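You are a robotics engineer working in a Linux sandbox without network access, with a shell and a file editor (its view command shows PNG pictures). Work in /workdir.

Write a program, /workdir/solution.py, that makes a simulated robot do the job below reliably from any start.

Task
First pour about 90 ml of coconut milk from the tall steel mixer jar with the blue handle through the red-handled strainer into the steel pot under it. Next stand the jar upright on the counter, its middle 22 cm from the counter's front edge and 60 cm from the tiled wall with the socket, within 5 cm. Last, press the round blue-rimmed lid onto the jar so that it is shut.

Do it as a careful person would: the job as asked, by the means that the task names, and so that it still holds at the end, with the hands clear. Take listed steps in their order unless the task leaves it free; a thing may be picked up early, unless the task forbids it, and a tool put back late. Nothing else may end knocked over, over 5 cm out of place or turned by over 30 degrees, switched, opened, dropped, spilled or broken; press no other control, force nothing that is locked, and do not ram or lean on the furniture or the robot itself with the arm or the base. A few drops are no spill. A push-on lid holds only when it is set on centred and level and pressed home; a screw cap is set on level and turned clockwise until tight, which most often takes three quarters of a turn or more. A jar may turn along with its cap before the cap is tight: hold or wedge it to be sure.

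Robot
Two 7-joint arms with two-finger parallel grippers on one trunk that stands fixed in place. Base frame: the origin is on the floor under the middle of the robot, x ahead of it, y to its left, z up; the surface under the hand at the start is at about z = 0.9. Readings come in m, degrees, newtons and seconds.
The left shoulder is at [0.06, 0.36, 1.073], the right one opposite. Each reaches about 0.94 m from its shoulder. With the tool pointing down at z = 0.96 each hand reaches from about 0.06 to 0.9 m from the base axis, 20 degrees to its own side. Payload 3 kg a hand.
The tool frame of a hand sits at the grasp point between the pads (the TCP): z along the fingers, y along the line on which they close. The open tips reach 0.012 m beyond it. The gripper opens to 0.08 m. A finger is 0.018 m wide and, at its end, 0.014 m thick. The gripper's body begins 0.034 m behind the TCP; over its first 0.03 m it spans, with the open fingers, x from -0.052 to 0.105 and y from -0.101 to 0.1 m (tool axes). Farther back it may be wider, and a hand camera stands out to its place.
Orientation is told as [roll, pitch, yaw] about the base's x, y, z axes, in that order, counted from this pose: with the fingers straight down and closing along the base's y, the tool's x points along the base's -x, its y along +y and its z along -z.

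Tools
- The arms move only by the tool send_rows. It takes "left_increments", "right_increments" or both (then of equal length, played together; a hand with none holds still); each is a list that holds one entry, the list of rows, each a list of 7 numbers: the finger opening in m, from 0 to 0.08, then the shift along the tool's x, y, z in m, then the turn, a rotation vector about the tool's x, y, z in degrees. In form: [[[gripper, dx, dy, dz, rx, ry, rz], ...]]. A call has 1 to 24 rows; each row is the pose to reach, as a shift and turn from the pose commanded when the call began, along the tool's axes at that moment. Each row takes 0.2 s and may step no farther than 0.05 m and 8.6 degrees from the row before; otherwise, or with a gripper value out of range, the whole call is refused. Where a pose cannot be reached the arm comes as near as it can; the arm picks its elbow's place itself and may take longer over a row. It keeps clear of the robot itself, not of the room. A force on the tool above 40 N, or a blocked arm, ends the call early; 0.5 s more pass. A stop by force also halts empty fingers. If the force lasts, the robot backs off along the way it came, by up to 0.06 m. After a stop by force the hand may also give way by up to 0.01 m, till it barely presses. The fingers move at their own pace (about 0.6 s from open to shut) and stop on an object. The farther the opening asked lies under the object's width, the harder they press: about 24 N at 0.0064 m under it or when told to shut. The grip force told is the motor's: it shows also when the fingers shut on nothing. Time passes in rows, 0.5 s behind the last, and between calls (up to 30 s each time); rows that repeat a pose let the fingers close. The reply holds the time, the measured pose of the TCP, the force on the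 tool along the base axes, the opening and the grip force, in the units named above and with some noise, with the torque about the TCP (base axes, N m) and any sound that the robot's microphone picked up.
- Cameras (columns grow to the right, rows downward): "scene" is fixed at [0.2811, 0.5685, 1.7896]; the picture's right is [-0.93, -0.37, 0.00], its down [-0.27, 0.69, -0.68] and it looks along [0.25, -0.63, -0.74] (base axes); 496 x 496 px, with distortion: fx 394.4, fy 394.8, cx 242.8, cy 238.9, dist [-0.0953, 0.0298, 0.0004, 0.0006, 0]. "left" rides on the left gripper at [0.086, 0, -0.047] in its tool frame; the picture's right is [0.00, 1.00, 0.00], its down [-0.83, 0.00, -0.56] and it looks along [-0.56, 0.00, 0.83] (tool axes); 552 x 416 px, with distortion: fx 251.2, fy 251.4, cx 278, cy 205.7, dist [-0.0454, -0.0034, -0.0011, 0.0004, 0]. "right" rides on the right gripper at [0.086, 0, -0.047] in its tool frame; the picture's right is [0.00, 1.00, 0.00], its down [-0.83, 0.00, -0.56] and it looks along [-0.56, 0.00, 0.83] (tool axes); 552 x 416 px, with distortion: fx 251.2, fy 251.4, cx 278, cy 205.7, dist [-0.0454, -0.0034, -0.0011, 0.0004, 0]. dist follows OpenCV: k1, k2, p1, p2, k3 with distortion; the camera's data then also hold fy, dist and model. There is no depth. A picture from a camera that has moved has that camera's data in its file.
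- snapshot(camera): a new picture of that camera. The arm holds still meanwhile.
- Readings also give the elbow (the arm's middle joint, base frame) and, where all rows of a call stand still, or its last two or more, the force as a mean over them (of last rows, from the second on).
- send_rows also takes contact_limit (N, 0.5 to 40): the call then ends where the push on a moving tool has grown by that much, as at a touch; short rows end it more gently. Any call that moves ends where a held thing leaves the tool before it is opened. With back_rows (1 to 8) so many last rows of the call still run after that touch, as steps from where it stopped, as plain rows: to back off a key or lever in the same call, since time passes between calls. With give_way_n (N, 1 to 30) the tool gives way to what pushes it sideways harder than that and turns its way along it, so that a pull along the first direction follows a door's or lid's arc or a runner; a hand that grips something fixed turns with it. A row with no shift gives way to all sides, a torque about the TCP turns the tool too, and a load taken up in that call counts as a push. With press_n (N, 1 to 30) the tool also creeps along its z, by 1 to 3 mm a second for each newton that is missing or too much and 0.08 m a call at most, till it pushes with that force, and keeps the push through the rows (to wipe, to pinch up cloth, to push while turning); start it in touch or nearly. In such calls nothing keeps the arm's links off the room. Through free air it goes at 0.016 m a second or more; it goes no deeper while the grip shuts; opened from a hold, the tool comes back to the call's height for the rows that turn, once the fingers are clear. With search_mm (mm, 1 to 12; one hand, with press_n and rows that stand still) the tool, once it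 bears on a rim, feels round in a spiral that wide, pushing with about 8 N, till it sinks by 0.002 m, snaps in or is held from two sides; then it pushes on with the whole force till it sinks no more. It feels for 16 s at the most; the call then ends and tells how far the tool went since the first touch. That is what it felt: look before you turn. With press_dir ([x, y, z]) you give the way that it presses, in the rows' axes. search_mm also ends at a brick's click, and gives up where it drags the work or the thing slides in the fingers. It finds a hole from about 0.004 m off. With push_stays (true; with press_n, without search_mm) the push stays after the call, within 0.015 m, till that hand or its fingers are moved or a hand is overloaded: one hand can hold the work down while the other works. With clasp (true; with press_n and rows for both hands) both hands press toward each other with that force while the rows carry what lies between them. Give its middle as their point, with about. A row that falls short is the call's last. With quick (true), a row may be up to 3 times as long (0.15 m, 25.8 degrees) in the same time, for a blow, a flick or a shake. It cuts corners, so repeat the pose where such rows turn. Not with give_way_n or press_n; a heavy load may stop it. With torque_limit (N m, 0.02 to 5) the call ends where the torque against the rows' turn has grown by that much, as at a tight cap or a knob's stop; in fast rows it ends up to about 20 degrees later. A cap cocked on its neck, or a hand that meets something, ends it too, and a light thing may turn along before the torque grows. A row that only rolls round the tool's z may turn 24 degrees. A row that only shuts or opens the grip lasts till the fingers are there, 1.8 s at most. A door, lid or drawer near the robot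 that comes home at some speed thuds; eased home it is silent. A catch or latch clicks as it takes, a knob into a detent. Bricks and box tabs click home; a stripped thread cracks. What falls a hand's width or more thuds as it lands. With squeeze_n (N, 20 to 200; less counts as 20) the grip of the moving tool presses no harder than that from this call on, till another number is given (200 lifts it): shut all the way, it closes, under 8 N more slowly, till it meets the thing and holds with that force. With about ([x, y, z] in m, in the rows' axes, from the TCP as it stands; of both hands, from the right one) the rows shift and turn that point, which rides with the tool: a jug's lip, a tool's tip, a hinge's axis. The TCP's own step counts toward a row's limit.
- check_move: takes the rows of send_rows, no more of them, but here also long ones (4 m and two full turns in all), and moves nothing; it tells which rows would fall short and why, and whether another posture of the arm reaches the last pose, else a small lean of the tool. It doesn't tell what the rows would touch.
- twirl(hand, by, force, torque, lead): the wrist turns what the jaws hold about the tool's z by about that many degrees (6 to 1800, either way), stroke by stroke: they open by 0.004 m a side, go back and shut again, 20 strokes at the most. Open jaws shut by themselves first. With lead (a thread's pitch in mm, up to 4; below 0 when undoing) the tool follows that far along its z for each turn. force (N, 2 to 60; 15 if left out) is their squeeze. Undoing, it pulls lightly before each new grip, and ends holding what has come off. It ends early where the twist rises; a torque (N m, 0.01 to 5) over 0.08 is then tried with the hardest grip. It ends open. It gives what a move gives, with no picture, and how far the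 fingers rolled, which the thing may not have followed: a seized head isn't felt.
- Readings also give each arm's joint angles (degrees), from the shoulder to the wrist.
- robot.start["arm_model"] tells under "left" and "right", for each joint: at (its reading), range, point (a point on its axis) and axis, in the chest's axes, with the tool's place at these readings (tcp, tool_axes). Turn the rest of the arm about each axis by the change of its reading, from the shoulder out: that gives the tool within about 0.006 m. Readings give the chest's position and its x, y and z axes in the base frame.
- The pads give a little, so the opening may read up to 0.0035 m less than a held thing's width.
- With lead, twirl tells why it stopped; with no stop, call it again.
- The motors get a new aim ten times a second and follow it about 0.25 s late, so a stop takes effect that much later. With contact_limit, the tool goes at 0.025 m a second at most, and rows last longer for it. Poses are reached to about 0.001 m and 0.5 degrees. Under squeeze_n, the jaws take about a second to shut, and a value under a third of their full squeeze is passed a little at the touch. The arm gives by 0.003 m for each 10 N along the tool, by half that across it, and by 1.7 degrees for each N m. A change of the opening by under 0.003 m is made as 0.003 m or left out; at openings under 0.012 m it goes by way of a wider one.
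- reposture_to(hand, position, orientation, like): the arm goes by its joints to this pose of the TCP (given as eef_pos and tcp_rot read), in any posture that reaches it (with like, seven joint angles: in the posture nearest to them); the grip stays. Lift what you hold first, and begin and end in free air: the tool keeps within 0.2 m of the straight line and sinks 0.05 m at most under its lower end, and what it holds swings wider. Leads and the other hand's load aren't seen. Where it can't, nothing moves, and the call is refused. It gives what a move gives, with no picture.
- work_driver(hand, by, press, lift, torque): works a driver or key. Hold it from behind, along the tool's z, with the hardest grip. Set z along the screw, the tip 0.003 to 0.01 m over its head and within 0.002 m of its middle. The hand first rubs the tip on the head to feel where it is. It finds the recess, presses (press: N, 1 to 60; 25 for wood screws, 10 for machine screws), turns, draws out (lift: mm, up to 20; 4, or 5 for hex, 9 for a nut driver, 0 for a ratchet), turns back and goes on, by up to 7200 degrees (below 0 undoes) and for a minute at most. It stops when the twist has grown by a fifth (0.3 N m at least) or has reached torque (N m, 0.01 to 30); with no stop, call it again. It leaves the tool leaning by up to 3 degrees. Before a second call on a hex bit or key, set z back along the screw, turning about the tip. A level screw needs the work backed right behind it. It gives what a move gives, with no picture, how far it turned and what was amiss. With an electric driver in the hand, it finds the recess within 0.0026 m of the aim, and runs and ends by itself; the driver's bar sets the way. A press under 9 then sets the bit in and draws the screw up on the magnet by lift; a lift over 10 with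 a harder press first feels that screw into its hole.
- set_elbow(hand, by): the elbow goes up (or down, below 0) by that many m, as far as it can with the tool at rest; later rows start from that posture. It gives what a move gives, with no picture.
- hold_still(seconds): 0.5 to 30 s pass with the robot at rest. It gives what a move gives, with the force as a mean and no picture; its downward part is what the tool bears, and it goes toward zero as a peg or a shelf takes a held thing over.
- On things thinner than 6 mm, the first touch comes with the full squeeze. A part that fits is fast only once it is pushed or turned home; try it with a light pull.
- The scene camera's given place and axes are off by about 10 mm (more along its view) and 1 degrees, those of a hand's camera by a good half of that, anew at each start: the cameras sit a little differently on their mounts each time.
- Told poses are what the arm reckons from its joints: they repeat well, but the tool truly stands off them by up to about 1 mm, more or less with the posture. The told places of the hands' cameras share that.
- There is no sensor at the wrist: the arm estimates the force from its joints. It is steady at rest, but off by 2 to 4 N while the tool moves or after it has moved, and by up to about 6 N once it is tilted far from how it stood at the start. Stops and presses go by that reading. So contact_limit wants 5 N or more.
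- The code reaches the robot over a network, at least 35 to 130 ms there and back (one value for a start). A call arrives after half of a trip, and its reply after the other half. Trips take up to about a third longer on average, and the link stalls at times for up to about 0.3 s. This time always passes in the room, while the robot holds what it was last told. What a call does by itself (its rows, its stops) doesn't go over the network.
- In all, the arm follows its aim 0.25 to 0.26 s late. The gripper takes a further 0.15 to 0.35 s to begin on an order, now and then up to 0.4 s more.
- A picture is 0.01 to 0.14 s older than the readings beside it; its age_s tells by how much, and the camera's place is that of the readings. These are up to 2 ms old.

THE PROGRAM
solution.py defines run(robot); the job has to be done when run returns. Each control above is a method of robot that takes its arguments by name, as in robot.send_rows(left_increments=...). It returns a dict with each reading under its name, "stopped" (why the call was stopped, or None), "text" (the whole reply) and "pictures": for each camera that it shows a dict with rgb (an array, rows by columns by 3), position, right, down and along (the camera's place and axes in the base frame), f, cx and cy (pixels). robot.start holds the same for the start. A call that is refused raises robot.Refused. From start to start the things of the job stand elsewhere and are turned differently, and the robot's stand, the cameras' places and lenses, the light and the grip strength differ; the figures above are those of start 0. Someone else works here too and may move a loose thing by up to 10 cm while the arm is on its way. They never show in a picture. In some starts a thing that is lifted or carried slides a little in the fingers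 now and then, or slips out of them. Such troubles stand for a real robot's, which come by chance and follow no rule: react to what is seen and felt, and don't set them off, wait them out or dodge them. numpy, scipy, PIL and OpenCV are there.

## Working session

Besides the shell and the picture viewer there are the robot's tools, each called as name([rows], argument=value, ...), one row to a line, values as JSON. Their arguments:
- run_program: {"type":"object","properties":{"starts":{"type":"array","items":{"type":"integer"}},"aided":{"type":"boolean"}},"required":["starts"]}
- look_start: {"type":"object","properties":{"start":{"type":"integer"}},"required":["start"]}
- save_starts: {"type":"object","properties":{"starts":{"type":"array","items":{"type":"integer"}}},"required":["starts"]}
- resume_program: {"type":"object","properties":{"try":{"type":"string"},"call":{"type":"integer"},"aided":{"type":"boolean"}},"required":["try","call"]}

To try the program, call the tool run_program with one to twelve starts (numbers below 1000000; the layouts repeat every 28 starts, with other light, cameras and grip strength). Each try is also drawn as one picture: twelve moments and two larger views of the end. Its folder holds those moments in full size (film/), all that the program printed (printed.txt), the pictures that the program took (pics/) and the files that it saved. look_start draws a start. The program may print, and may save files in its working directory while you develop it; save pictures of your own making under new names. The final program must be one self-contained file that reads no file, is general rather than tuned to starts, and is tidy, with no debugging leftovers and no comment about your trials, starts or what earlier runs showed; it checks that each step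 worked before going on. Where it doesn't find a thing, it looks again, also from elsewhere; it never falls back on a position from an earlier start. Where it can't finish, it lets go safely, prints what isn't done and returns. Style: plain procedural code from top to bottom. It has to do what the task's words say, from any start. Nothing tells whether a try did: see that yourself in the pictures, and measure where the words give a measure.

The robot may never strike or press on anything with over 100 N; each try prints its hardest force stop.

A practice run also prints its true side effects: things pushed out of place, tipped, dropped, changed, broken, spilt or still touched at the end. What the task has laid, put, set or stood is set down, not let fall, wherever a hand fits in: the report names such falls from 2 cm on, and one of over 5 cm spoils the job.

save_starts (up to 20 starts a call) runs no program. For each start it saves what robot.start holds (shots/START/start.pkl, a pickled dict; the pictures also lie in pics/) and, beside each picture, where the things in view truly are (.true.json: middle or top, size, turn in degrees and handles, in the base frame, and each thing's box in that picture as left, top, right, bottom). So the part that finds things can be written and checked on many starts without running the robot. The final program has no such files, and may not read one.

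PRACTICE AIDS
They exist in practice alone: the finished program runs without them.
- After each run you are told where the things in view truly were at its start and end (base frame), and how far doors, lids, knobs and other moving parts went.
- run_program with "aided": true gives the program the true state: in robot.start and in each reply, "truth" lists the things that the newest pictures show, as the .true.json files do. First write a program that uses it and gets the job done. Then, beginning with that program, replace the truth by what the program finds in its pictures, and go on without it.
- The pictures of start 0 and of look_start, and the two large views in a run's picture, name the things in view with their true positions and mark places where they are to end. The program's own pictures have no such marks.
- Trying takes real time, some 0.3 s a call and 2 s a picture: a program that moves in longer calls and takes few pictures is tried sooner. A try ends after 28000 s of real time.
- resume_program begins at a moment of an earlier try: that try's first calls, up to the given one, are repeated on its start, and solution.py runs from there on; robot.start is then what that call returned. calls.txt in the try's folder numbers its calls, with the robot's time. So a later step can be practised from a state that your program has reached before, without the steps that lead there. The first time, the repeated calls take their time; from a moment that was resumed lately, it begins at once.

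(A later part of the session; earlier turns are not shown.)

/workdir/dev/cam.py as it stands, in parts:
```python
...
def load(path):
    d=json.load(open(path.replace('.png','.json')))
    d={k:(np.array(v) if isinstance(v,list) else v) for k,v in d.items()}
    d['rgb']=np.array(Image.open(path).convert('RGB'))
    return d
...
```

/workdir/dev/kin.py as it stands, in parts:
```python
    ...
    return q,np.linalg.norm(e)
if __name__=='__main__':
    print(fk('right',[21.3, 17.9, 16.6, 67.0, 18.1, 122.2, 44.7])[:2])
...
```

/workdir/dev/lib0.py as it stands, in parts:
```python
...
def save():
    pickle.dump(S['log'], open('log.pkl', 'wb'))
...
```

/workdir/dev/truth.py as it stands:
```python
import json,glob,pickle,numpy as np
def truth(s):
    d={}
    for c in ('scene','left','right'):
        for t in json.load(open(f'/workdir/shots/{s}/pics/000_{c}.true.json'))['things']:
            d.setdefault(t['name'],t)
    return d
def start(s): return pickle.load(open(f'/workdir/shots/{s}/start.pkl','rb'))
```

View /workdir/dev/z0.png

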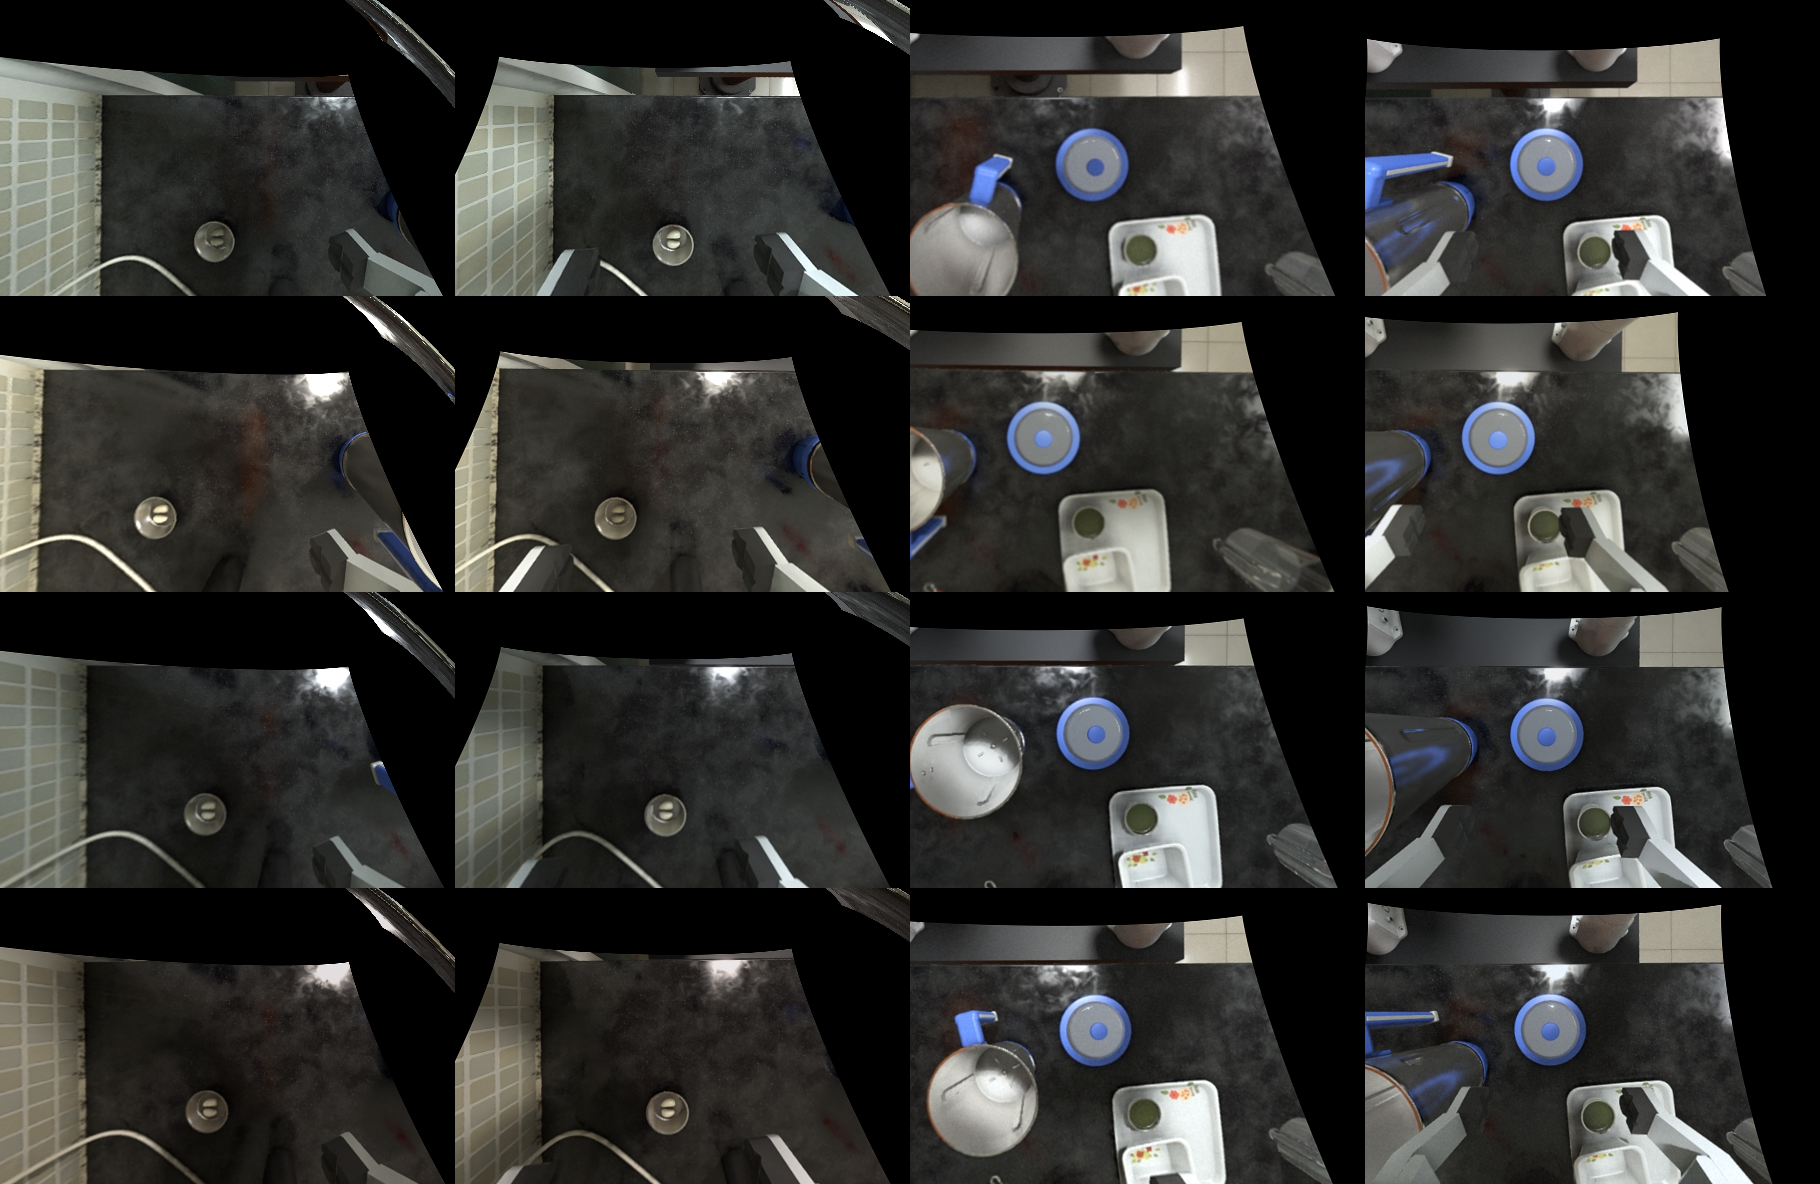

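```bash
cd /workdir/dev; cat > vis.py <<'E'
import cv2, numpy as np
from scipy.optimize import least_squares
from scipy.spatial.transform import Rotation
UP = np.array([0.0, 0.0, 1.0])
COUNTER = 0.9
RIM_R, RIM_BEAD, RIM_Z = 0.0685, 0.0015, COUNTER + 0.2135
state = {'mount': {'left': np.zeros(6), 'right': np.zeros(6), 'scene': np.zeros(6)}}

def make_shot(camera, picture):
    rgb = np.asarray(picture['rgb'], np.float32)
    red, green, blue = cv2.split(cv2.GaussianBlur(rgb, (0, 0), 0.7))
    total = red + green + blue + 30
    return {'camera': camera, 'place': np.array(picture['position'], float),
            'axes': np.array([picture['right'], picture['down'], picture['along']], float).T,
            'lens': np.array([[picture['f'], 0, picture['cx']], [0, picture['fy'], picture['cy']], [0, 0, 1]]),
            'dist': np.array(picture['dist'], float), 'rgb': picture['rgb'],
            'grey': (red + green + blue) / 3, 'blue': (2 * blue - red - green) / total, 'red': (2 * red - green - blue) / total}

def camera_pose(shot, mount=None):
    mount = state['mount'][shot['camera']] if mount is None else mount
    return shot['place'] + shot['axes'] @ mount[:3], shot['axes'] @ Rotation.from_rotvec(mount[3:]).as_matrix()

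def pixels(shot, points):
    place, axes = camera_pose(shot)
    x, y, depth = np.moveaxis((points - place) @ axes, -1, 0)
    x, y = x / np.maximum(depth, 1e-3), y / np.maximum(depth, 1e-3)
    k1, k2, p1, p2, k3 = shot['dist']
    r2 = x * x + y * y
    bend = 1 + r2 * (k1 + r2 * (k2 + r2 * k3))
    u = shot['lens'][0, 0] * (x * bend + 2 * p1 * x * y + p2 * (r2 + 2 * x * x)) + shot['lens'][0, 2]
    v = shot['lens'][1, 1] * (y * bend + 2 * p2 * x * y + p1 * (r2 + 2 * y * y)) + shot['lens'][1, 2]
    return np.where(r2 < 2.6, u, -99), v

def sample(shot, layer, points):
    u, v = pixels(shot, points)
    return ndimage.map_coordinates(shot[layer], [v, u], order=1, cval=np.nan)
from scipy import ndimage

def heading(degrees):
    a = np.radians(degrees)
    return np.stack([np.cos(a), np.sin(a), 0 * a], -1)

def ring_candidates(shot, layer, z, rings, count=5, step=0.002):
    """rings: (radius, sign)"""
    xs, ys = np.arange(0.1, 1.2, step), np.arange(-0.6, 0.8, step)
    grid = np.stack([*np.meshgrid(xs, ys, indexing='ij'), np.full((len(xs), len(ys)), z)], -1)
    plan = sample(shot, layer, grid)
    plan = np.log(plan + 15) if layer == 'grey' else plan
    slope = np.nan_to_num(np.gradient(ndimage.gaussian_filter(plan, 1.0)))
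    slope /= np.hypot(*slope) + 0.03
    reach = int(max(r for r, _ in rings) / step) + 4
    offset = np.mgrid[-reach:reach + 1, -reach:reach + 1] * step
    radius = np.hypot(*offset) + 1e-9
    bands = [(np.exp(-0.5 * ((radius - r) / 0.002) ** 2), sign) for r, sign in rings]
    weight = sum(-sign * band / band.sum() for band, sign in bands) / len(rings)
    score = sum(cv2.filter2D(s, -1, weight * o / radius, borderType=cv2.BORDER_CONSTANT) for s, o in zip(slope, offset))
    peaks = np.argwhere(score == ndimage.maximum_filter(score, 15))
    peaks = peaks[np.argsort(-score[tuple(peaks.T)])[:count]]
    return [(grid[i, j], score[i, j]) for i, j in peaks]
E
cat > data.py <<'E'
import pickle, numpy as np, vis
def log(run):
    out={}; tr={}
    for t,r in pickle.load(open(f'/workdir/runs/{run}/log.pkl','rb')):
        c,p=list(r['pictures'].items())[0]
        s=vis.make_shot(c,p); s['truth']={x['name']:x for x in r.get('truth',[])}; s['r']=r
        for k,v in s['truth'].items(): tr.setdefault(k,v)
        while t in out: t+="'"
        out[t]=s
    return out,tr
def axis(t):
    d=vis.heading(np.array(t['yaw'])); return (np.array(t['centre'])-0.027*d)[:2]
E
cat > t2.py <<'E'
from vis import *; from data import *
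np.set_printoptions(precision=4,suppress=True,linewidth=200)
for s in (3,19,14,12):
    L,T=log(f'012_start{s}')
    print(s,'jar',axis(T['mixer jar']),'pot',T['steel pot']['centre'],'lid',T['mixer jar lid']['centre'])
    for t in ('scene','pot0','pot1','over','lid0','jar20_4'):
        for n,(l,z,r) in dict(jar=('grey',RIM_Z,[(0.07,1)]),pot=('grey',1.0,[(0.1,1)]),lid=('blue',0.915,[(0.078,1),(0.061,-1)])).items():
            print('  ',t,n,[(np.round(c[:2],3).tolist(),round(float(v),2)) for c,v in ring_candidates(L[t],l,z,r,3)])
print(L['over']['place'],L['over']['axes'])
E
python3 t2.py
```

```text
3 jar [ 0.5031 -0.012 ] pot [0.863, 0.161, 0.95] lid [0.41, 0.2, 0.925]
   scene jar [([0.85, 0.382], 0.44), ([0.536, 0.406], 0.42), ([0.704, -0.2], 0.41)]
   scene pot [([0.858, 0.152], 0.8), ([0.502, 0.562], 0.43), ([0.4, 0.052], 0.4)]
   scene lid [([0.392, 0.198], 0.31), ([0.97, -0.166], 0.21), ([0.47, -0.01], 0.21)]
   pot0 jar [([0.742, 0.172], 0.79), ([0.508, -0.016], 0.66), ([0.734, -0.24], 0.48)]
   pot0 pot [([0.86, 0.16], 0.83), ([0.522, -0.094], 0.73), ([0.846, -0.414], 0.43)]
   pot0 lid [([0.414, 0.196], 0.25), ([0.936, -0.252], 0.17), ([0.508, -0.026], 0.14)]
   pot1 jar [([0.782, 0.17], 0.34), ([0.846, -0.04], 0.33), ([0.784, 0.188], 0.33)]
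   pot1 pot [([0.862, 0.16], 0.86), ([0.906, -0.126], 0.32), ([0.92, -0.142], 0.32)]
   pot1 lid [([0.906, -0.262], 0.22), ([0.97, -0.238], 0.17), ([0.628, 0.0], 0.12)]
   over jar [([0.714, 0.144], 0.69), ([0.506, -0.012], 0.68), ([0.798, -0.1], 0.4)]
   over pot [([0.858, 0.16], 0.82), ([0.564, -0.052], 0.76), ([0.972, -0.176], 0.36)]
   over lid [([0.408, 0.196], 0.67), ([0.984, -0.17], 0.17), ([0.962, -0.238], 0.16)]
   lid0 jar [([0.544, 0.29], 0.22), ([0.44, 0.094], 0.22), ([0.446, 0.07], 0.21)]
   lid0 pot [([0.378, 0.264], 0.24), ([0.58, 0.31], 0.21), ([0.356, 0.156], 0.21)]
   lid0 lid [([0.408, 0.198], 0.7), ([0.51, -0.028], 0.22), ([0.462, -0.086], 0.13)]
   jar20_4 jar [([0.498, -0.012], 0.6), ([0.752, -0.112], 0.38), ([0.566, 0.162], 0.36)]
   jar20_4 pot [([0.89, -0.16], 0.36), ([0.5, -0.004], 0.34), ([0.858, 0.158], 0.33)]
   jar20_4 lid [([0.412, 0.194], 0.64), ([0.346, 0.084], 0.11), ([0.346, -0.05], 0.11)]
19 jar [ 0.402 -0.1  ] pot [0.813, 0.061, 0.95] lid [0.36, 0.1, 0.925]
   scene jar [([0.41, 0.03], 0.44), ([0.512, -0.062], 0.38), ([0.638, 0.158], 0.37)]
   scene pot [([0.788, 0.06], 0.86), ([0.344, -0.074], 0.37), ([0.6, 0.226], 0.36)]
   scene lid [([0.338, 0.098], 0.43), ([0.374, -0.09], 0.11), ([0.466, -0.186], 0.11)]
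   pot0 jar [([0.704, 0.096], 0.82), ([0.726, -0.104], 0.5), ([0.694, -0.298], 0.46)]
   pot0 pot [([0.806, 0.054], 0.84), ([0.898, -0.294], 0.43), ([0.836, -0.224], 0.42)]
   pot0 lid [([0.856, -0.366], 0.21), ([0.386, -0.114], 0.16), ([0.528, -0.186], 0.14)]
   pot1 jar [([0.73, 0.066], 0.37), ([0.734, 0.084], 0.33), ([0.732, -0.096], 0.31)]
   pot1 pot [([0.81, 0.054], 0.86), ([0.83, -0.22], 0.35), ([0.85, -0.232], 0.34)]
   pot1 lid [([0.848, -0.368], 0.23), ([0.912, -0.344], 0.17), ([0.552, -0.214], 0.11)]
   over jar [([0.678, 0.062], 0.72), ([0.4, -0.104], 0.68), ([0.68, -0.36], 0.45)]
   over pot [([0.808, 0.048], 0.83), ([0.426, -0.182], 0.8), ([0.588, 0.224], 0.38)]
   over lid [([0.36, 0.094], 0.59), ([0.414, -0.118], 0.16), ([0.612, -0.122], 0.14)]
   lid0 jar [([0.3, 0.078], 0.3), ([0.402, -0.05], 0.24), ([0.5, 0.178], 0.21)]
   lid0 pot [([0.288, 0.086], 0.26), ([0.33, 0.158], 0.24), ([0.332, 0.138], 0.24)]
   lid0 lid [([0.36, 0.092], 0.67), ([0.408, -0.124], 0.19), ([0.31, -0.034], 0.13)]
   jar20_4 jar [([0.402, -0.106], 0.61), ([0.494, 0.062], 0.35), ([0.494, 0.08], 0.31)]
   jar20_4 pot [([0.408, -0.1], 0.35), ([0.826, -0.268], 0.29), ([0.572, 0.162], 0.29)]
   jar20_4 lid [([0.364, 0.09], 0.56), ([0.92, -0.338], 0.13), ([0.5, 0.068], 0.09)]
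14 jar [ 0.3831 -0.0022] pot [0.813, 0.161, 0.95] lid [0.36, 0.2, 0.925]
   scene jar [([0.374, -0.022], 0.48), ([0.182, -0.252], 0.47), ([0.334, 0.138], 0.41)]
   scene pot [([0.806, 0.136], 0.83), ([0.95, -0.248], 0.49), ([0.87, -0.18], 0.37)]
   scene lid [([0.99, -0.288], 0.33), ([0.354, 0.168], 0.3), ([0.492, 0.174], 0.13)]
   pot0 jar [([0.708, 0.172], 0.81), ([0.726, -0.234], 0.43), ([0.774, -0.072], 0.43)]
   pot0 pot [([0.81, 0.16], 0.86), ([0.902, -0.18], 0.4), ([0.946, -0.216], 0.34)]
   pot0 lid [([0.864, -0.244], 0.18), ([0.5, -0.02], 0.13), ([1.138, -0.398], 0.12)]
   pot1 jar [([0.732, 0.17], 0.35), ([0.734, 0.188], 0.31), ([0.74, -0.002], 0.3)]
   pot1 pot [([0.812, 0.16], 0.87), ([0.836, -0.114], 0.33), ([0.854, -0.078], 0.27)]
   pot1 lid [([0.852, -0.26], 0.22), ([0.916, -0.234], 0.17), ([0.934, -0.152], 0.11)]
   over jar [([0.678, 0.142], 0.74), ([0.382, -0.002], 0.59), ([0.654, -0.288], 0.42)]
   over pot [([0.808, 0.158], 0.85), ([0.402, -0.042], 0.8), ([0.332, 0.134], 0.34)]
   over lid [([0.358, 0.198], 0.63), ([0.894, -0.24], 0.15), ([0.924, -0.166], 0.13)]
   lid0 jar [([0.386, 0.0], 0.27), ([0.386, 0.09], 0.24), ([0.314, 0.158], 0.21)]
   lid0 pot [([0.308, 0.154], 0.24), ([0.452, -0.14], 0.24), ([0.228, 0.122], 0.22)]
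   lid0 lid [([0.36, 0.2], 0.7), ([0.39, -0.022], 0.16), ([0.462, -0.05], 0.14)]
   jar20_4 jar [([0.382, -0.004], 0.57), ([0.434, -0.042], 0.31), ([0.666, -0.108], 0.28)]
   jar20_4 pot [([0.386, 0.0], 0.33), ([0.822, -0.16], 0.27), ([0.806, -0.144], 0.26)]
   jar20_4 lid [([0.36, 0.198], 0.54), ([0.546, -0.142], 0.09), ([0.932, -0.228], 0.09)]
12 jar [0.4432 0.0095] pot [0.813, 0.161, 0.95] lid [0.36, 0.2, 0.925]
   scene jar [([0.454, 0.186], 0.5), ([0.816, 0.158], 0.45), ([0.21, -0.216], 0.45)]
   scene pot [([0.802, 0.164], 0.81), ([0.4, 0.176], 0.44), ([0.926, -0.208], 0.44)]
   scene lid [([0.356, 0.21], 0.59), ([0.938, -0.25], 0.36), ([0.422, 0.018], 0.11)]
   pot0 jar [([0.708, 0.176], 0.83), ([0.448, 0.018], 0.58), ([0.732, -0.232], 0.5)]
   pot0 pot [([0.812, 0.166], 0.86), ([0.446, -0.052], 0.62), ([0.848, -0.404], 0.4)]
   pot0 lid [([0.874, -0.238], 0.17), ([0.924, -0.184], 0.11), ([0.922, -0.112], 0.11)]
   pot1 jar [([0.85, -0.096], 0.36), ([0.732, 0.172], 0.35), ([0.734, 0.194], 0.32)]
   pot1 pot [([0.812, 0.168], 0.83), ([0.86, -0.116], 0.31), ([0.978, -0.266], 0.27)]
   pot1 lid [([0.858, -0.248], 0.22), ([0.922, -0.22], 0.17), ([0.57, 0.006], 0.13)]
   over jar [([0.678, 0.15], 0.68), ([0.438, 0.02], 0.64), ([0.688, -0.28], 0.37)]
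   over pot [([0.808, 0.168], 0.84), ([0.48, -0.014], 0.75), ([0.338, 0.138], 0.37)]
   over lid [([0.362, 0.204], 0.64), ([0.898, -0.226], 0.17), ([1.188, -0.318], 0.12)]
   lid0 jar [([0.478, 0.29], 0.24), ([0.29, 0.184], 0.21), ([0.408, 0.284], 0.2)]
   lid0 pot [([0.48, -0.028], 0.27), ([0.302, 0.168], 0.25), ([0.53, 0.334], 0.24)]
   lid0 lid [([0.36, 0.206], 0.7), ([0.45, 0.004], 0.17), ([0.41, -0.07], 0.16)]
   jar20_4 jar [([0.436, 0.014], 0.62), ([0.51, 0.178], 0.37), ([0.694, -0.098], 0.3)]
   jar20_4 pot [([0.77, -0.2], 0.34), ([0.804, 0.164], 0.33), ([0.562, 0.29], 0.3)]
   jar20_4 lid [([0.358, 0.202], 0.57), ([0.492, 0.214], 0.1), ([0.46, 0.29], 0.09)]
[0.331 0.101 1.419] [[-0.0204  0.9435  0.3307]
 [ 0.996   0.0482 -0.0757]
 [-0.0874  0.3279 -0.9407]]
```

```bash
cd /workdir/dev; python3 - <<'E'
from vis import *; from data import *
L,T=log('013_start6')
for t,s in list(L.items())[:9]:
    r=s['r']; print(t,r['pictures'][s['camera']]['position'],r.get('left_eef_pos'), np.round(s['axes'].T@(s['place']-r.get('left_eef_pos',0)),4), r['pictures'][s['camera']].get('age_s'))
print({k:v for k,v in r['pictures']['left'].items() if k!='rgb'})
from truth import *
for s in range(8):
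    st=start(s); p=st['pictures']['left']; A=np.array([p['right'],p['down'],p['along']])
    R=Rotation.from_euler('xyz',st['left_tcp_rot'],degrees=True).as_matrix()@np.diag([-1,1,-1.])
    print(np.round(R.T@(np.array(p['position'])-st['left_eef_pos']),4), np.round(R.T@A[2],3),np.round(R.T@A[0],3),p['f'],p['cx'],p['cy'],p['rgb'].shape, st['pictures']['scene']['position'])
E
```

```text
 [0.1766 0.8042 2.0959] [0.4551, 0.0348, 1.1424] [-0.0555  0.0667 -1.2534] 0.021
jar20_0 [0.3829 0.0829 1.2338] [0.4395, 0.1024, 1.1565] [ 0.0006 -0.0452 -0.0867] 0.036
jar20_1 [ 0.4195 -0.021   1.2342] [0.4755, -0.001, 1.1569] [-0.0001 -0.0448 -0.0866] 0.039
jar20_2 [0.3545 0.0133 1.2341] [0.4108, 0.0333, 1.1575] [ 0.0002 -0.045  -0.0861] 0.047
jar20_3 [0.4105 0.0354 1.2344] [0.467, 0.0554, 1.1575] [ 0.0002 -0.0451 -0.0864] 0.045
abovelid [0.2739 0.2492 1.1466] [0.3601, 0.25, 1.1004] [-0.0005 -0.0453 -0.0867] 0.032
abovelid2 [0.274  0.2502 1.0352] [0.3607, 0.2499, 0.9896] [-0.0003 -0.0454 -0.0868] 0.047
atlid [0.274  0.2489 0.9884] [0.3606, 0.2497, 0.9423] [-0.0003 -0.0455 -0.0869] 0.03
gripped [0.274  0.2488 0.9884] [0.3606, 0.2496, 0.9424] [-0.0002 -0.0455 -0.0869] 0.047
{'position': array([0.274 , 0.2488, 0.9884]), 'right': array([-0.0032,  1.    ,  0.0061]), 'down': array([ 8.252e-01, -7.000e-04,  5.647e-01]), 'along': array([ 0.5647,  0.0069, -0.8252]), 'f': 251.2, 'cx': 278.0, 'cy': 205.7, 'fy': 251.4, 'dist': array([-0.0454, -0.0034, -0.0011,  0.0004,  0.    ]), 'model': 'radial', 'age_s': 0.047}
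[ 0.0863 -0.0002 -0.0467] [-0.564 -0.     0.826] [0. 1. 0.] 251.2 278.0 205.7 (416, 552, 3) [0.2811 0.5685 1.7896]
[ 0.0857  0.0005 -0.0463] [-0.563 -0.001  0.827] [0.    1.    0.002] 251.2 278.0 205.7 (416, 552, 3) [0.4245 0.1237 2.0182]
[ 0.0863  0.     -0.0465] [-0.562 -0.001  0.827] [0.001 1.    0.002] 251.2 278.0 205.7 (416, 552, 3) [0.3339 0.0346 2.0064]
[ 0.0865  0.0001 -0.0463] [-0.563  0.001  0.827] [ 0.     1.    -0.001] 251.2 278.0 205.7 (416, 552, 3) [ 1.0032 -0.3712  1.7604]
[ 0.0855  0.0003 -0.0466] [-0.563 -0.001  0.827] [0.001 1.    0.001] 251.2 278.0 205.7 (416, 552, 3) [1.0194 0.0447 1.8597]
[ 0.0854  0.     -0.0465] [-0.562 -0.001  0.827] [-0.001  1.     0.001] 251.2 278.0 205.7 (416, 552, 3) [ 0.2288 -0.0359  1.9734]
[ 0.0864 -0.0003 -0.0462] [-0.563 -0.001  0.826] [-0.001  1.     0.001] 251.2 278.0 205.7 (416, 552, 3) [0.1766 0.8042 2.0959]
[ 0.085   0.     -0.0466] [-0.562 -0.001  0.827] [-0.     1.     0.001] 251.2 278.0 205.7 (416, 552, 3) [0.4407 0.1229 2.018 ]
```

```bash
cd /workdir/dev; cat >> vis.py <<'E'

def edge_rays(shot, layer, centre, radius, width, sign=1, blur=0.0005):
    angles = np.arange(0, 360, 2.0)
    radii = radius + np.linspace(-width, width, 81)
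    points = centre + radii[None, :, None] * heading(angles)[:, None]
    profile = ndimage.gaussian_filter1d(sample(shot, layer, points), blur / (radii[1] - radii[0]), axis=1, order=1, mode='nearest')
    drop = np.nan_to_num(-sign * profile if sign else np.abs(profile))
    best = np.clip(drop.argmax(1), 1, 79)
    a, b, c = (drop[np.arange(len(angles)), best + k] for k in (-1, 0, 1))
    good = (b > a) & (b > c)
    found = radii[best] + (radii[1] - radii[0]) * 0.5 * (a - c) / np.minimum(a - 2 * b + c, -1e-9)
    place, axes = camera_pose(shot)
    return ((centre + found[:, None] * heading(angles) - place) @ axes)[good]

def ring_misses(shot, rays, centre, radius, bead=0.0, mount=None):
    place, axes = camera_pose(shot, mount)
    rays = rays @ axes.T
    slant = rays[:, :2] / rays[:, 2:]
    offset = place[:2] + slant * (centre[2] - place[2]) - centre[:2]
    distance = np.hypot(*offset.T)
    return distance - radius - bead * np.hypot(1, (slant * offset).sum(1) / distance)

def fit_ring(shot, layer, centre, radius, bead=0.0):
    for width in (0.012, 0.005, 0.003):
        rays = edge_rays(shot, layer, centre, radius + bead, width)
        fit = least_squares(lambda v: ring_misses(shot, rays, np.r_[v[:2], centre[2]], radius + v[2], bead), [*centre[:2], 0], loss='cauchy', f_scale=width / 8, x_scale=0.001)
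        centre = np.r_[fit.x[:2], centre[2]]; radius += fit.x[2]
    return centre, radius, rays, fit.fun
E
cat > t3.py <<'E'
from vis import *; from data import *
import vis
import matplotlib; matplotlib.use('Agg'); import matplotlib.pyplot as plt
np.set_printoptions(precision=2,suppress=True,linewidth=200)
fig,ax=plt.subplots(4,1,figsize=(16,12))
for n,s in enumerate((3,19,14,12)):
    state['mount']['left']=np.zeros(6)
    L,T=log(f'012_start{s}'); J=np.r_[axis(T['mixer jar']),RIM_Z]
    views=[]
    for t in L:
        if t.startswith('jar'):
            c0=min((c for c,v in ring_candidates(L[t],'grey',RIM_Z,[(0.07,1)])),key=lambda c:np.linalg.norm(c-J))
            c,r,rays,res=fit_ring(L[t],'grey',c0,RIM_R,RIM_BEAD)
            print(s,t,1000*(c-J)[:2],round(1000*r,2),(abs(res)<0.0005).sum(),round(1000*np.median(abs(res)),2))
            views.append((L[t],rays[abs(res)<0.002]))
    for free in (0,1):
        def f(v): return np.concatenate([ring_misses(sh,ry,np.r_[v[6:8],RIM_Z+free*v[10]],RIM_R+v[8],RIM_BEAD+free*v[9],v[:6]) for sh,ry in views])
        fit=least_squares(f,np.r_[np.zeros(6),J[:2],0,0,0],loss='cauchy',f_scale=0.0003,x_scale=0.001); v=fit.x
        print('  BA',1000*v[:3],np.degrees(v[3:6]),'J',1000*(v[6:8]-J[:2]),'dR,db,dz',1000*v[8:],'res',1000*np.median(abs(fit.fun)))
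    ax[n].plot(1000*fit.fun,'.',ms=2); ax[n].set_ylim(-1.5,1.5)
plt.tight_layout(); plt.savefig('z0.png',dpi=90)
E
python3 t3.py
```

```text
Traceback (most recent call last):
  File "/workdir/dev/t3.py", line 3, in <module>
    import matplotlib; matplotlib.use('Agg'); import matplotlib.pyplot as plt
    ^^^^^^^^^^^^^^^^^
ModuleNotFoundError: No module named 'matplotlib'
```

```bash
cd /workdir/dev; cat > plot.py <<'E'
import numpy as np, cv2
COL=[(200,0,0),(0,130,0),(0,0,220),(200,120,0),(150,0,150),(0,150,150),(0,0,0),(120,120,120)]
def panel(series,xr=None,yr=None,w=1500,h=260,title='',line=False):
    im=np.full((h,w,3),255,np.uint8)
    series=[(np.arange(len(s)),s) if not isinstance(s,tuple) else s for s in series]
    xr=xr or (min(np.min(s[0]) for s in series),max(np.max(s[0]) for s in series))
    yr=yr or (min(np.nanmin(s[1]) for s in series),max(np.nanmax(s[1]) for s in series))
    X=lambda x:(45+(np.asarray(x)-xr[0])/(xr[1]-xr[0])*(w-55)).astype(int); Y=lambda y:(h-18-(np.nan_to_num(np.asarray(y))-yr[0])/(yr[1]-yr[0])*(h-28)).clip(-5,h+5).astype(int)
    for v in np.linspace(*yr,7): cv2.line(im,(45,int(Y(v))),(w,int(Y(v))),(220,220,220)); cv2.putText(im,'%.3g'%v,(0,int(Y(v))+4),0,0.38,(0,0,0))
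    for v in np.linspace(*xr,11): cv2.line(im,(int(X(v)),0),(int(X(v)),h-18),(220,220,220)); cv2.putText(im,'%.4g'%v,(int(X(v))-14,h-4),0,0.38,(0,0,0))
    for k,(x,y) in enumerate(series):
        P=np.c_[X(x),Y(y)]
        if line: cv2.polylines(im,[P.astype(np.int32)],False,COL[k%8],1,cv2.LINE_AA)
        for p in P: cv2.circle(im,tuple(map(int,p)),1 if len(P)>60 else 2,COL[k%8],-1)
    cv2.putText(im,title,(60,14),0,0.5,(0,0,0))
    return im
def out(ims,name='z0.png',cols=1):
    from PIL import Image
    Image.fromarray(np.vstack([np.hstack(ims[i:i+cols]) for i in range(0,len(ims),cols)])).save('/workdir/dev/'+name)
E
sed -i 's/^import matplotlib.*/from plot import */; s/^fig,ax=.*/ims=[]/; s/    ax\[n\].plot.*/    ims.append(panel([1000*fit.fun],yr=(-1.5,1.5)))/; s/^plt.tight.*/out(ims)/' t3.py; python3 t3.py
```

```text
3 jar20_0 [-1.2   1.14] 70.78 127 0.2
3 jar20_1 [-0.6  -1.24] 71.0 117 0.17
3 jar20_2 [-2.19 -0.43] 70.89 143 0.17
3 jar20_3 [-0.52 -0.2 ] 70.96 147 0.15
3 jar20_4 [-0.86 -0.27] 71.82 146 0.19
3 jarmid [-4.09  1.22] 71.93 158 0.17
3 jar-200_0 [-3.44  1.9 ] 71.01 144 0.1
3 jar-200_1 [-1.69  4.31] 70.92 148 0.11
3 jar-200_2 [-1.63  2.91] 71.01 149 0.13
3 jar-200_3 [-2.64  3.24] 71.12 163 0.1
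3 jar-200_4 [-146.83   18.55] 65.77 35 1.37
  BA [ 2.07 -0.96 -3.08] [-0.12 -0.1   0.2 ] J [-2.37  1.29] dR,db,dz [4.27 0.   0.  ] res 0.20753268003929493
  BA [ 2.07 -1.07  0.36] [ 0.06 -0.1   0.22] J [-2.39  1.23] dR,db,dz [ 5.37 -1.26 -2.81] res 0.20637191748090833
19 jar20_0 [ 4.45 -4.25] 70.88 128 0.18
19 jar20_1 [ 6.49 -6.41] 70.59 132 0.18
19 jar20_2 [ 4.67 -6.08] 70.89 134 0.21
19 jar20_3 [ 5.81 -5.38] 70.94 148 0.14
19 jar20_4 [ 5.   -5.91] 71.74 130 0.21
19 jarmid [-4.85 -0.62] 71.85 146 0.24
19 jar-200_0 [2.56 4.44] 71.2 151 0.13
19 jar-200_1 [2.76 7.81] 70.46 140 0.13
19 jar-200_2 [3.89 5.88] 70.71 145 0.1
19 jar-200_3 [1.97 6.19] 71.28 140 0.11
19 jar-200_4 [-137.58   79.37] 61.56 50 1.14
  BA [ 5.4  -2.44 -3.72] [-0.37  0.33 -0.55] J [ 1.97 -0.14] dR,db,dz [4.48 0.   0.  ] res 0.24159310078590449
  BA [ 5.47 -2.53 -1.31] [-0.25  0.31 -0.55] J [ 1.96 -0.19] dR,db,dz [ 5.   -0.66 -2.  ] res 0.2251426675062005
14 jar20_0 [ 4.59 -3.05] 72.07 115 0.29
14 jar20_1 [ 3.91 -1.74] 71.47 118 0.24
14 jar20_2 [ 4.2  -2.54] 72.25 108 0.28
14 jar20_3 [ 5.11 -2.81] 72.13 123 0.21
14 jar20_4 [ 3.94 -2.75] 72.43 121 0.21
14 jarmid [-1.92 -3.07] 72.54 148 0.23
14 jar-200_0 [-1.18  1.68] 72.15 148 0.17
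14 jar-200_1 [-0.57  2.66] 72.64 103 0.32
14 jar-200_2 [-0.18  1.94] 71.88 142 0.16
14 jar-200_3 [-51.32 100.63] 64.64 44 1.19
14 jar-200_4 [-100.92   17.98] 67.46 47 1.21
  BA [ 3.36 -4.4  -1.49] [-0.55 -0.2  -0.  ] J [ 1.   -1.24] dR,db,dz [4.45 0.   0.  ] res 0.3767813721557915
  BA [ 3.51 -4.54  0.32] [-0.48 -0.24 -0.03] J [ 0.99 -1.33] dR,db,dz [ 3.46  1.03 -2.28] res 0.3596621061935385
12 jar20_0 [-7.2   7.25] 67.77 115 0.21
12 jar20_1 [-4.23  0.3 ] 68.13 123 0.2
12 jar20_2 [-7.62  2.83] 68.47 113 0.21
12 jar20_3 [-4.43  3.53] 68.07 139 0.13
12 jar20_4 [-5.28  3.99] 70.17 132 0.19
12 jarmid [4.33 1.55] 70.31 153 0.13
12 jar-200_0 [-3.1  -9.05] 68.06 136 0.15
12 jar-200_1 [ 0.17 -2.35] 68.13 138 0.18
12 jar-200_2 [ 1.64 -7.64] 68.33 138 0.24
12 jar-200_3 [-2.8  -5.76] 68.09 127 0.14
12 jar-200_4 [-2.03 -7.  ] 70.19 140 0.21
  BA [-4.56  4.33 -7.75] [ 0.53 -0.35  0.19] J [-1.69 -0.69] dR,db,dz [4.4 0.  0. ] res 0.27692092696431425
  BA [-4.55  4.33 -7.55] [ 0.54 -0.36  0.19] J [-1.69 -0.69] dR,db,dz [ 4.76 -0.39 -0.02] res 0.2774710346299524
```

View /workdir/dev/z0.png

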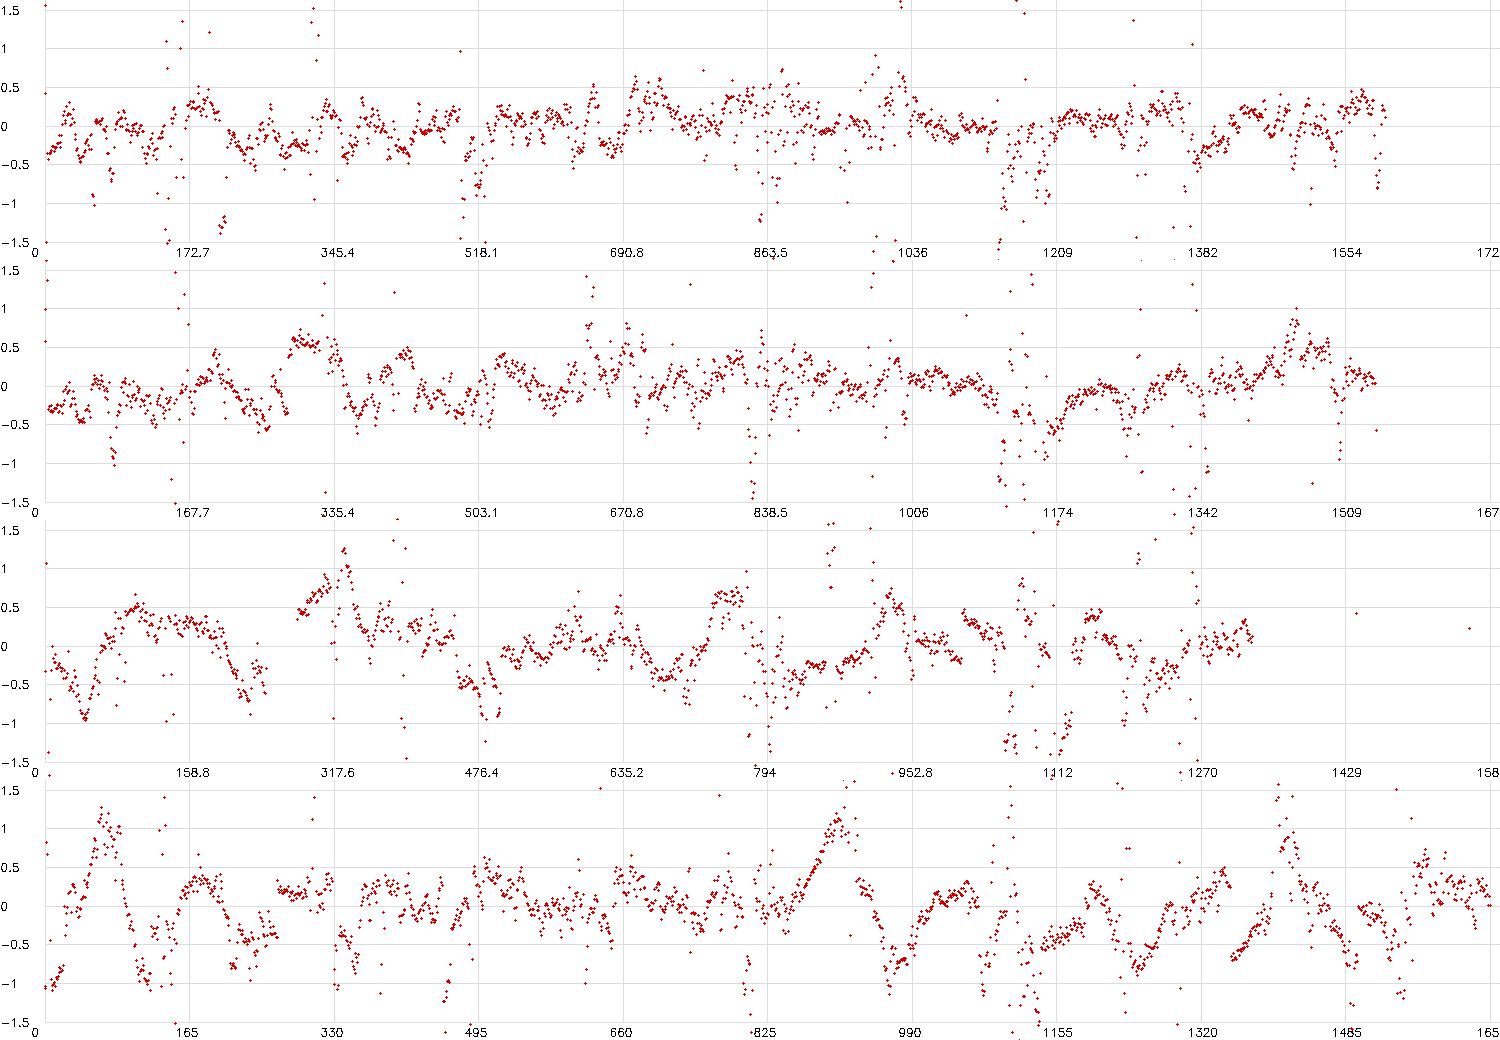

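```bash
cd /workdir/dev; sed -i 's/^RIM_R, RIM_BEAD, RIM_Z = .*/RIM_R, RIM_BEAD, RIM_Z = 0.0729, 0.0015, COUNTER + 0.2135/' vis.py; sed -i 's/0.027\*d/0.025*d/' data.py; cat > t4.py <<'E'
from vis import *; from data import *; from plot import *
np.set_printoptions(precision=2,suppress=True,linewidth=200)
def calib(shots,J,verbose=True):
    state['mount']['left']=np.zeros(6); cs=[]
    for sh in shots:
        cs.append(min((c for c,v in ring_candidates(sh,'grey',RIM_Z,[(0.074,1)])),key=lambda c:np.linalg.norm(c-J)))
    views=[(sh,fit_ring(sh,'grey',c,RIM_R,RIM_BEAD)[2]) for sh,c in zip(shots,cs)]
    v=np.r_[np.zeros(6),np.mean(cs,0)[:2]]
    for it in range(3):
        def f(v): return np.concatenate([ring_misses(sh,ry,np.r_[v[6:8],RIM_Z],RIM_R,RIM_BEAD,v[:6]) for sh,ry in views])
        fit=least_squares(f,v,loss='cauchy',f_scale=0.0003,x_scale=0.001); v=fit.x
        state['mount']['left']=v[:6]; c=np.r_[v[6:8],RIM_Z]
        views=[(sh,edge_rays(sh,'grey',c,RIM_R+RIM_BEAD,0.0025)) for sh in shots]
    if verbose: print('  BA',1000*v[:3],np.degrees(v[3:6]),'J',1000*(v[6:8]-J[:2]),'res',1000*np.median(abs(fit.fun)))
    return c,fit.fun
if __name__=='__main__':
  ims=[]; pol=[]
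  for n,s in enumerate((3,19,14,12)):
    L,T=log(f'012_start{s}'); J=np.r_[axis(T['mixer jar']),RIM_Z]
    shots=[L[t] for t in L if t.startswith('jar')]
    calib([shots[i] for i in (0,1,6,7)],J)
    calib([shots[i] for i in (3,5,9)],J)
    calib([shots[i] for i in (0,1,5)],J)
    c,res=calib(shots,J)
    ims.append(panel([1000*res],yr=(-1.5,1.5),h=170))
    row=[]
    for sh in [shots[i] for i in (0,1,2,3,6,7,9)]:
        g=np.arange(-0.07,0.07,0.00066); P=np.stack([*np.meshgrid(c[0]+g,c[1]+g,indexing='ij'),np.full((len(g),len(g)),0.955)],-1)
        o=np.nan_to_num(sample(sh,'grey',P)); o=(o-o.min())/(o.max()-o.min())*255
        row.append(np.dstack([o]*3).astype(np.uint8))
    row=np.hstack(row); pol.append(np.pad(row,((0,0),(0,1500-row.shape[1]),(0,0))))
  out(ims+pol)
E
python3 t4.py
```

```text
  BA [ 1.94 -1.7  -3.37] [-0.37 -0.08  0.26] J [-0.45  0.72] res 0.16000456478143543
  BA [ 1.83 -1.09 -3.21] [-0.21 -0.01  0.15] J [-0.41  0.73] res 0.14539761394179673
  BA [ 2.29 -0.95 -3.22] [-0.15 -0.11  0.08] J [-0.4   0.96] res 0.166270188011991
  BA [ 2.04 -1.01 -3.25] [-0.14 -0.07  0.18] J [-0.45  0.8 ] res 0.20693167173037752
  BA [ 5.25 -2.43 -3.78] [-0.39  0.37 -0.55] J [ 0.02 -0.12] res 0.1569280884244329
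  BA [ 6.2  -2.94 -3.39] [-0.52  0.1  -0.51] J [-0.24 -0.15] res 0.18727307663946383
  BA [ 5.8  -2.1  -3.63] [-0.3   0.27 -0.63] J [0.08 0.06] res 0.1823380326542004
  BA [ 5.37 -2.34 -3.62] [-0.35  0.36 -0.57] J [ 0.   -0.09] res 0.23680648194883686
  BA [ 3.84 -3.89 -1.37] [-0.33 -0.35 -0.  ] J [0.51 0.51] res 0.2433611562426797
  BA [ 3.87 -5.   -1.48] [-0.71 -0.23 -0.59] J [0.38 0.89] res 0.21094618656238256
  BA [ 3.83 -5.32 -1.27] [-0.81 -0.21 -0.23] J [0.4  0.78] res 0.1738570526922257
  BA [ 3.29 -4.62 -1.26] [-0.64 -0.14 -0.05] J [0.48 0.74] res 0.2820915461696957
  BA [-4.45  3.22 -7.9 ] [ 0.04 -0.28  0.01] J [-0.05  0.17] res 0.2082126745741261
  BA [-3.9   3.11 -7.83] [ 0.27 -0.63  0.84] J [-0.19 -0.3 ] res 0.1546806549780203
  BA [-5.33  4.17 -7.77] [ 0.4  -0.23 -0.25] J [ 0.09 -0.64] res 0.1655063861656183
  BA [-4.5   4.47 -7.79] [ 0.56 -0.37  0.11] J [ 0.23 -0.21] res 0.3033382455023052
```

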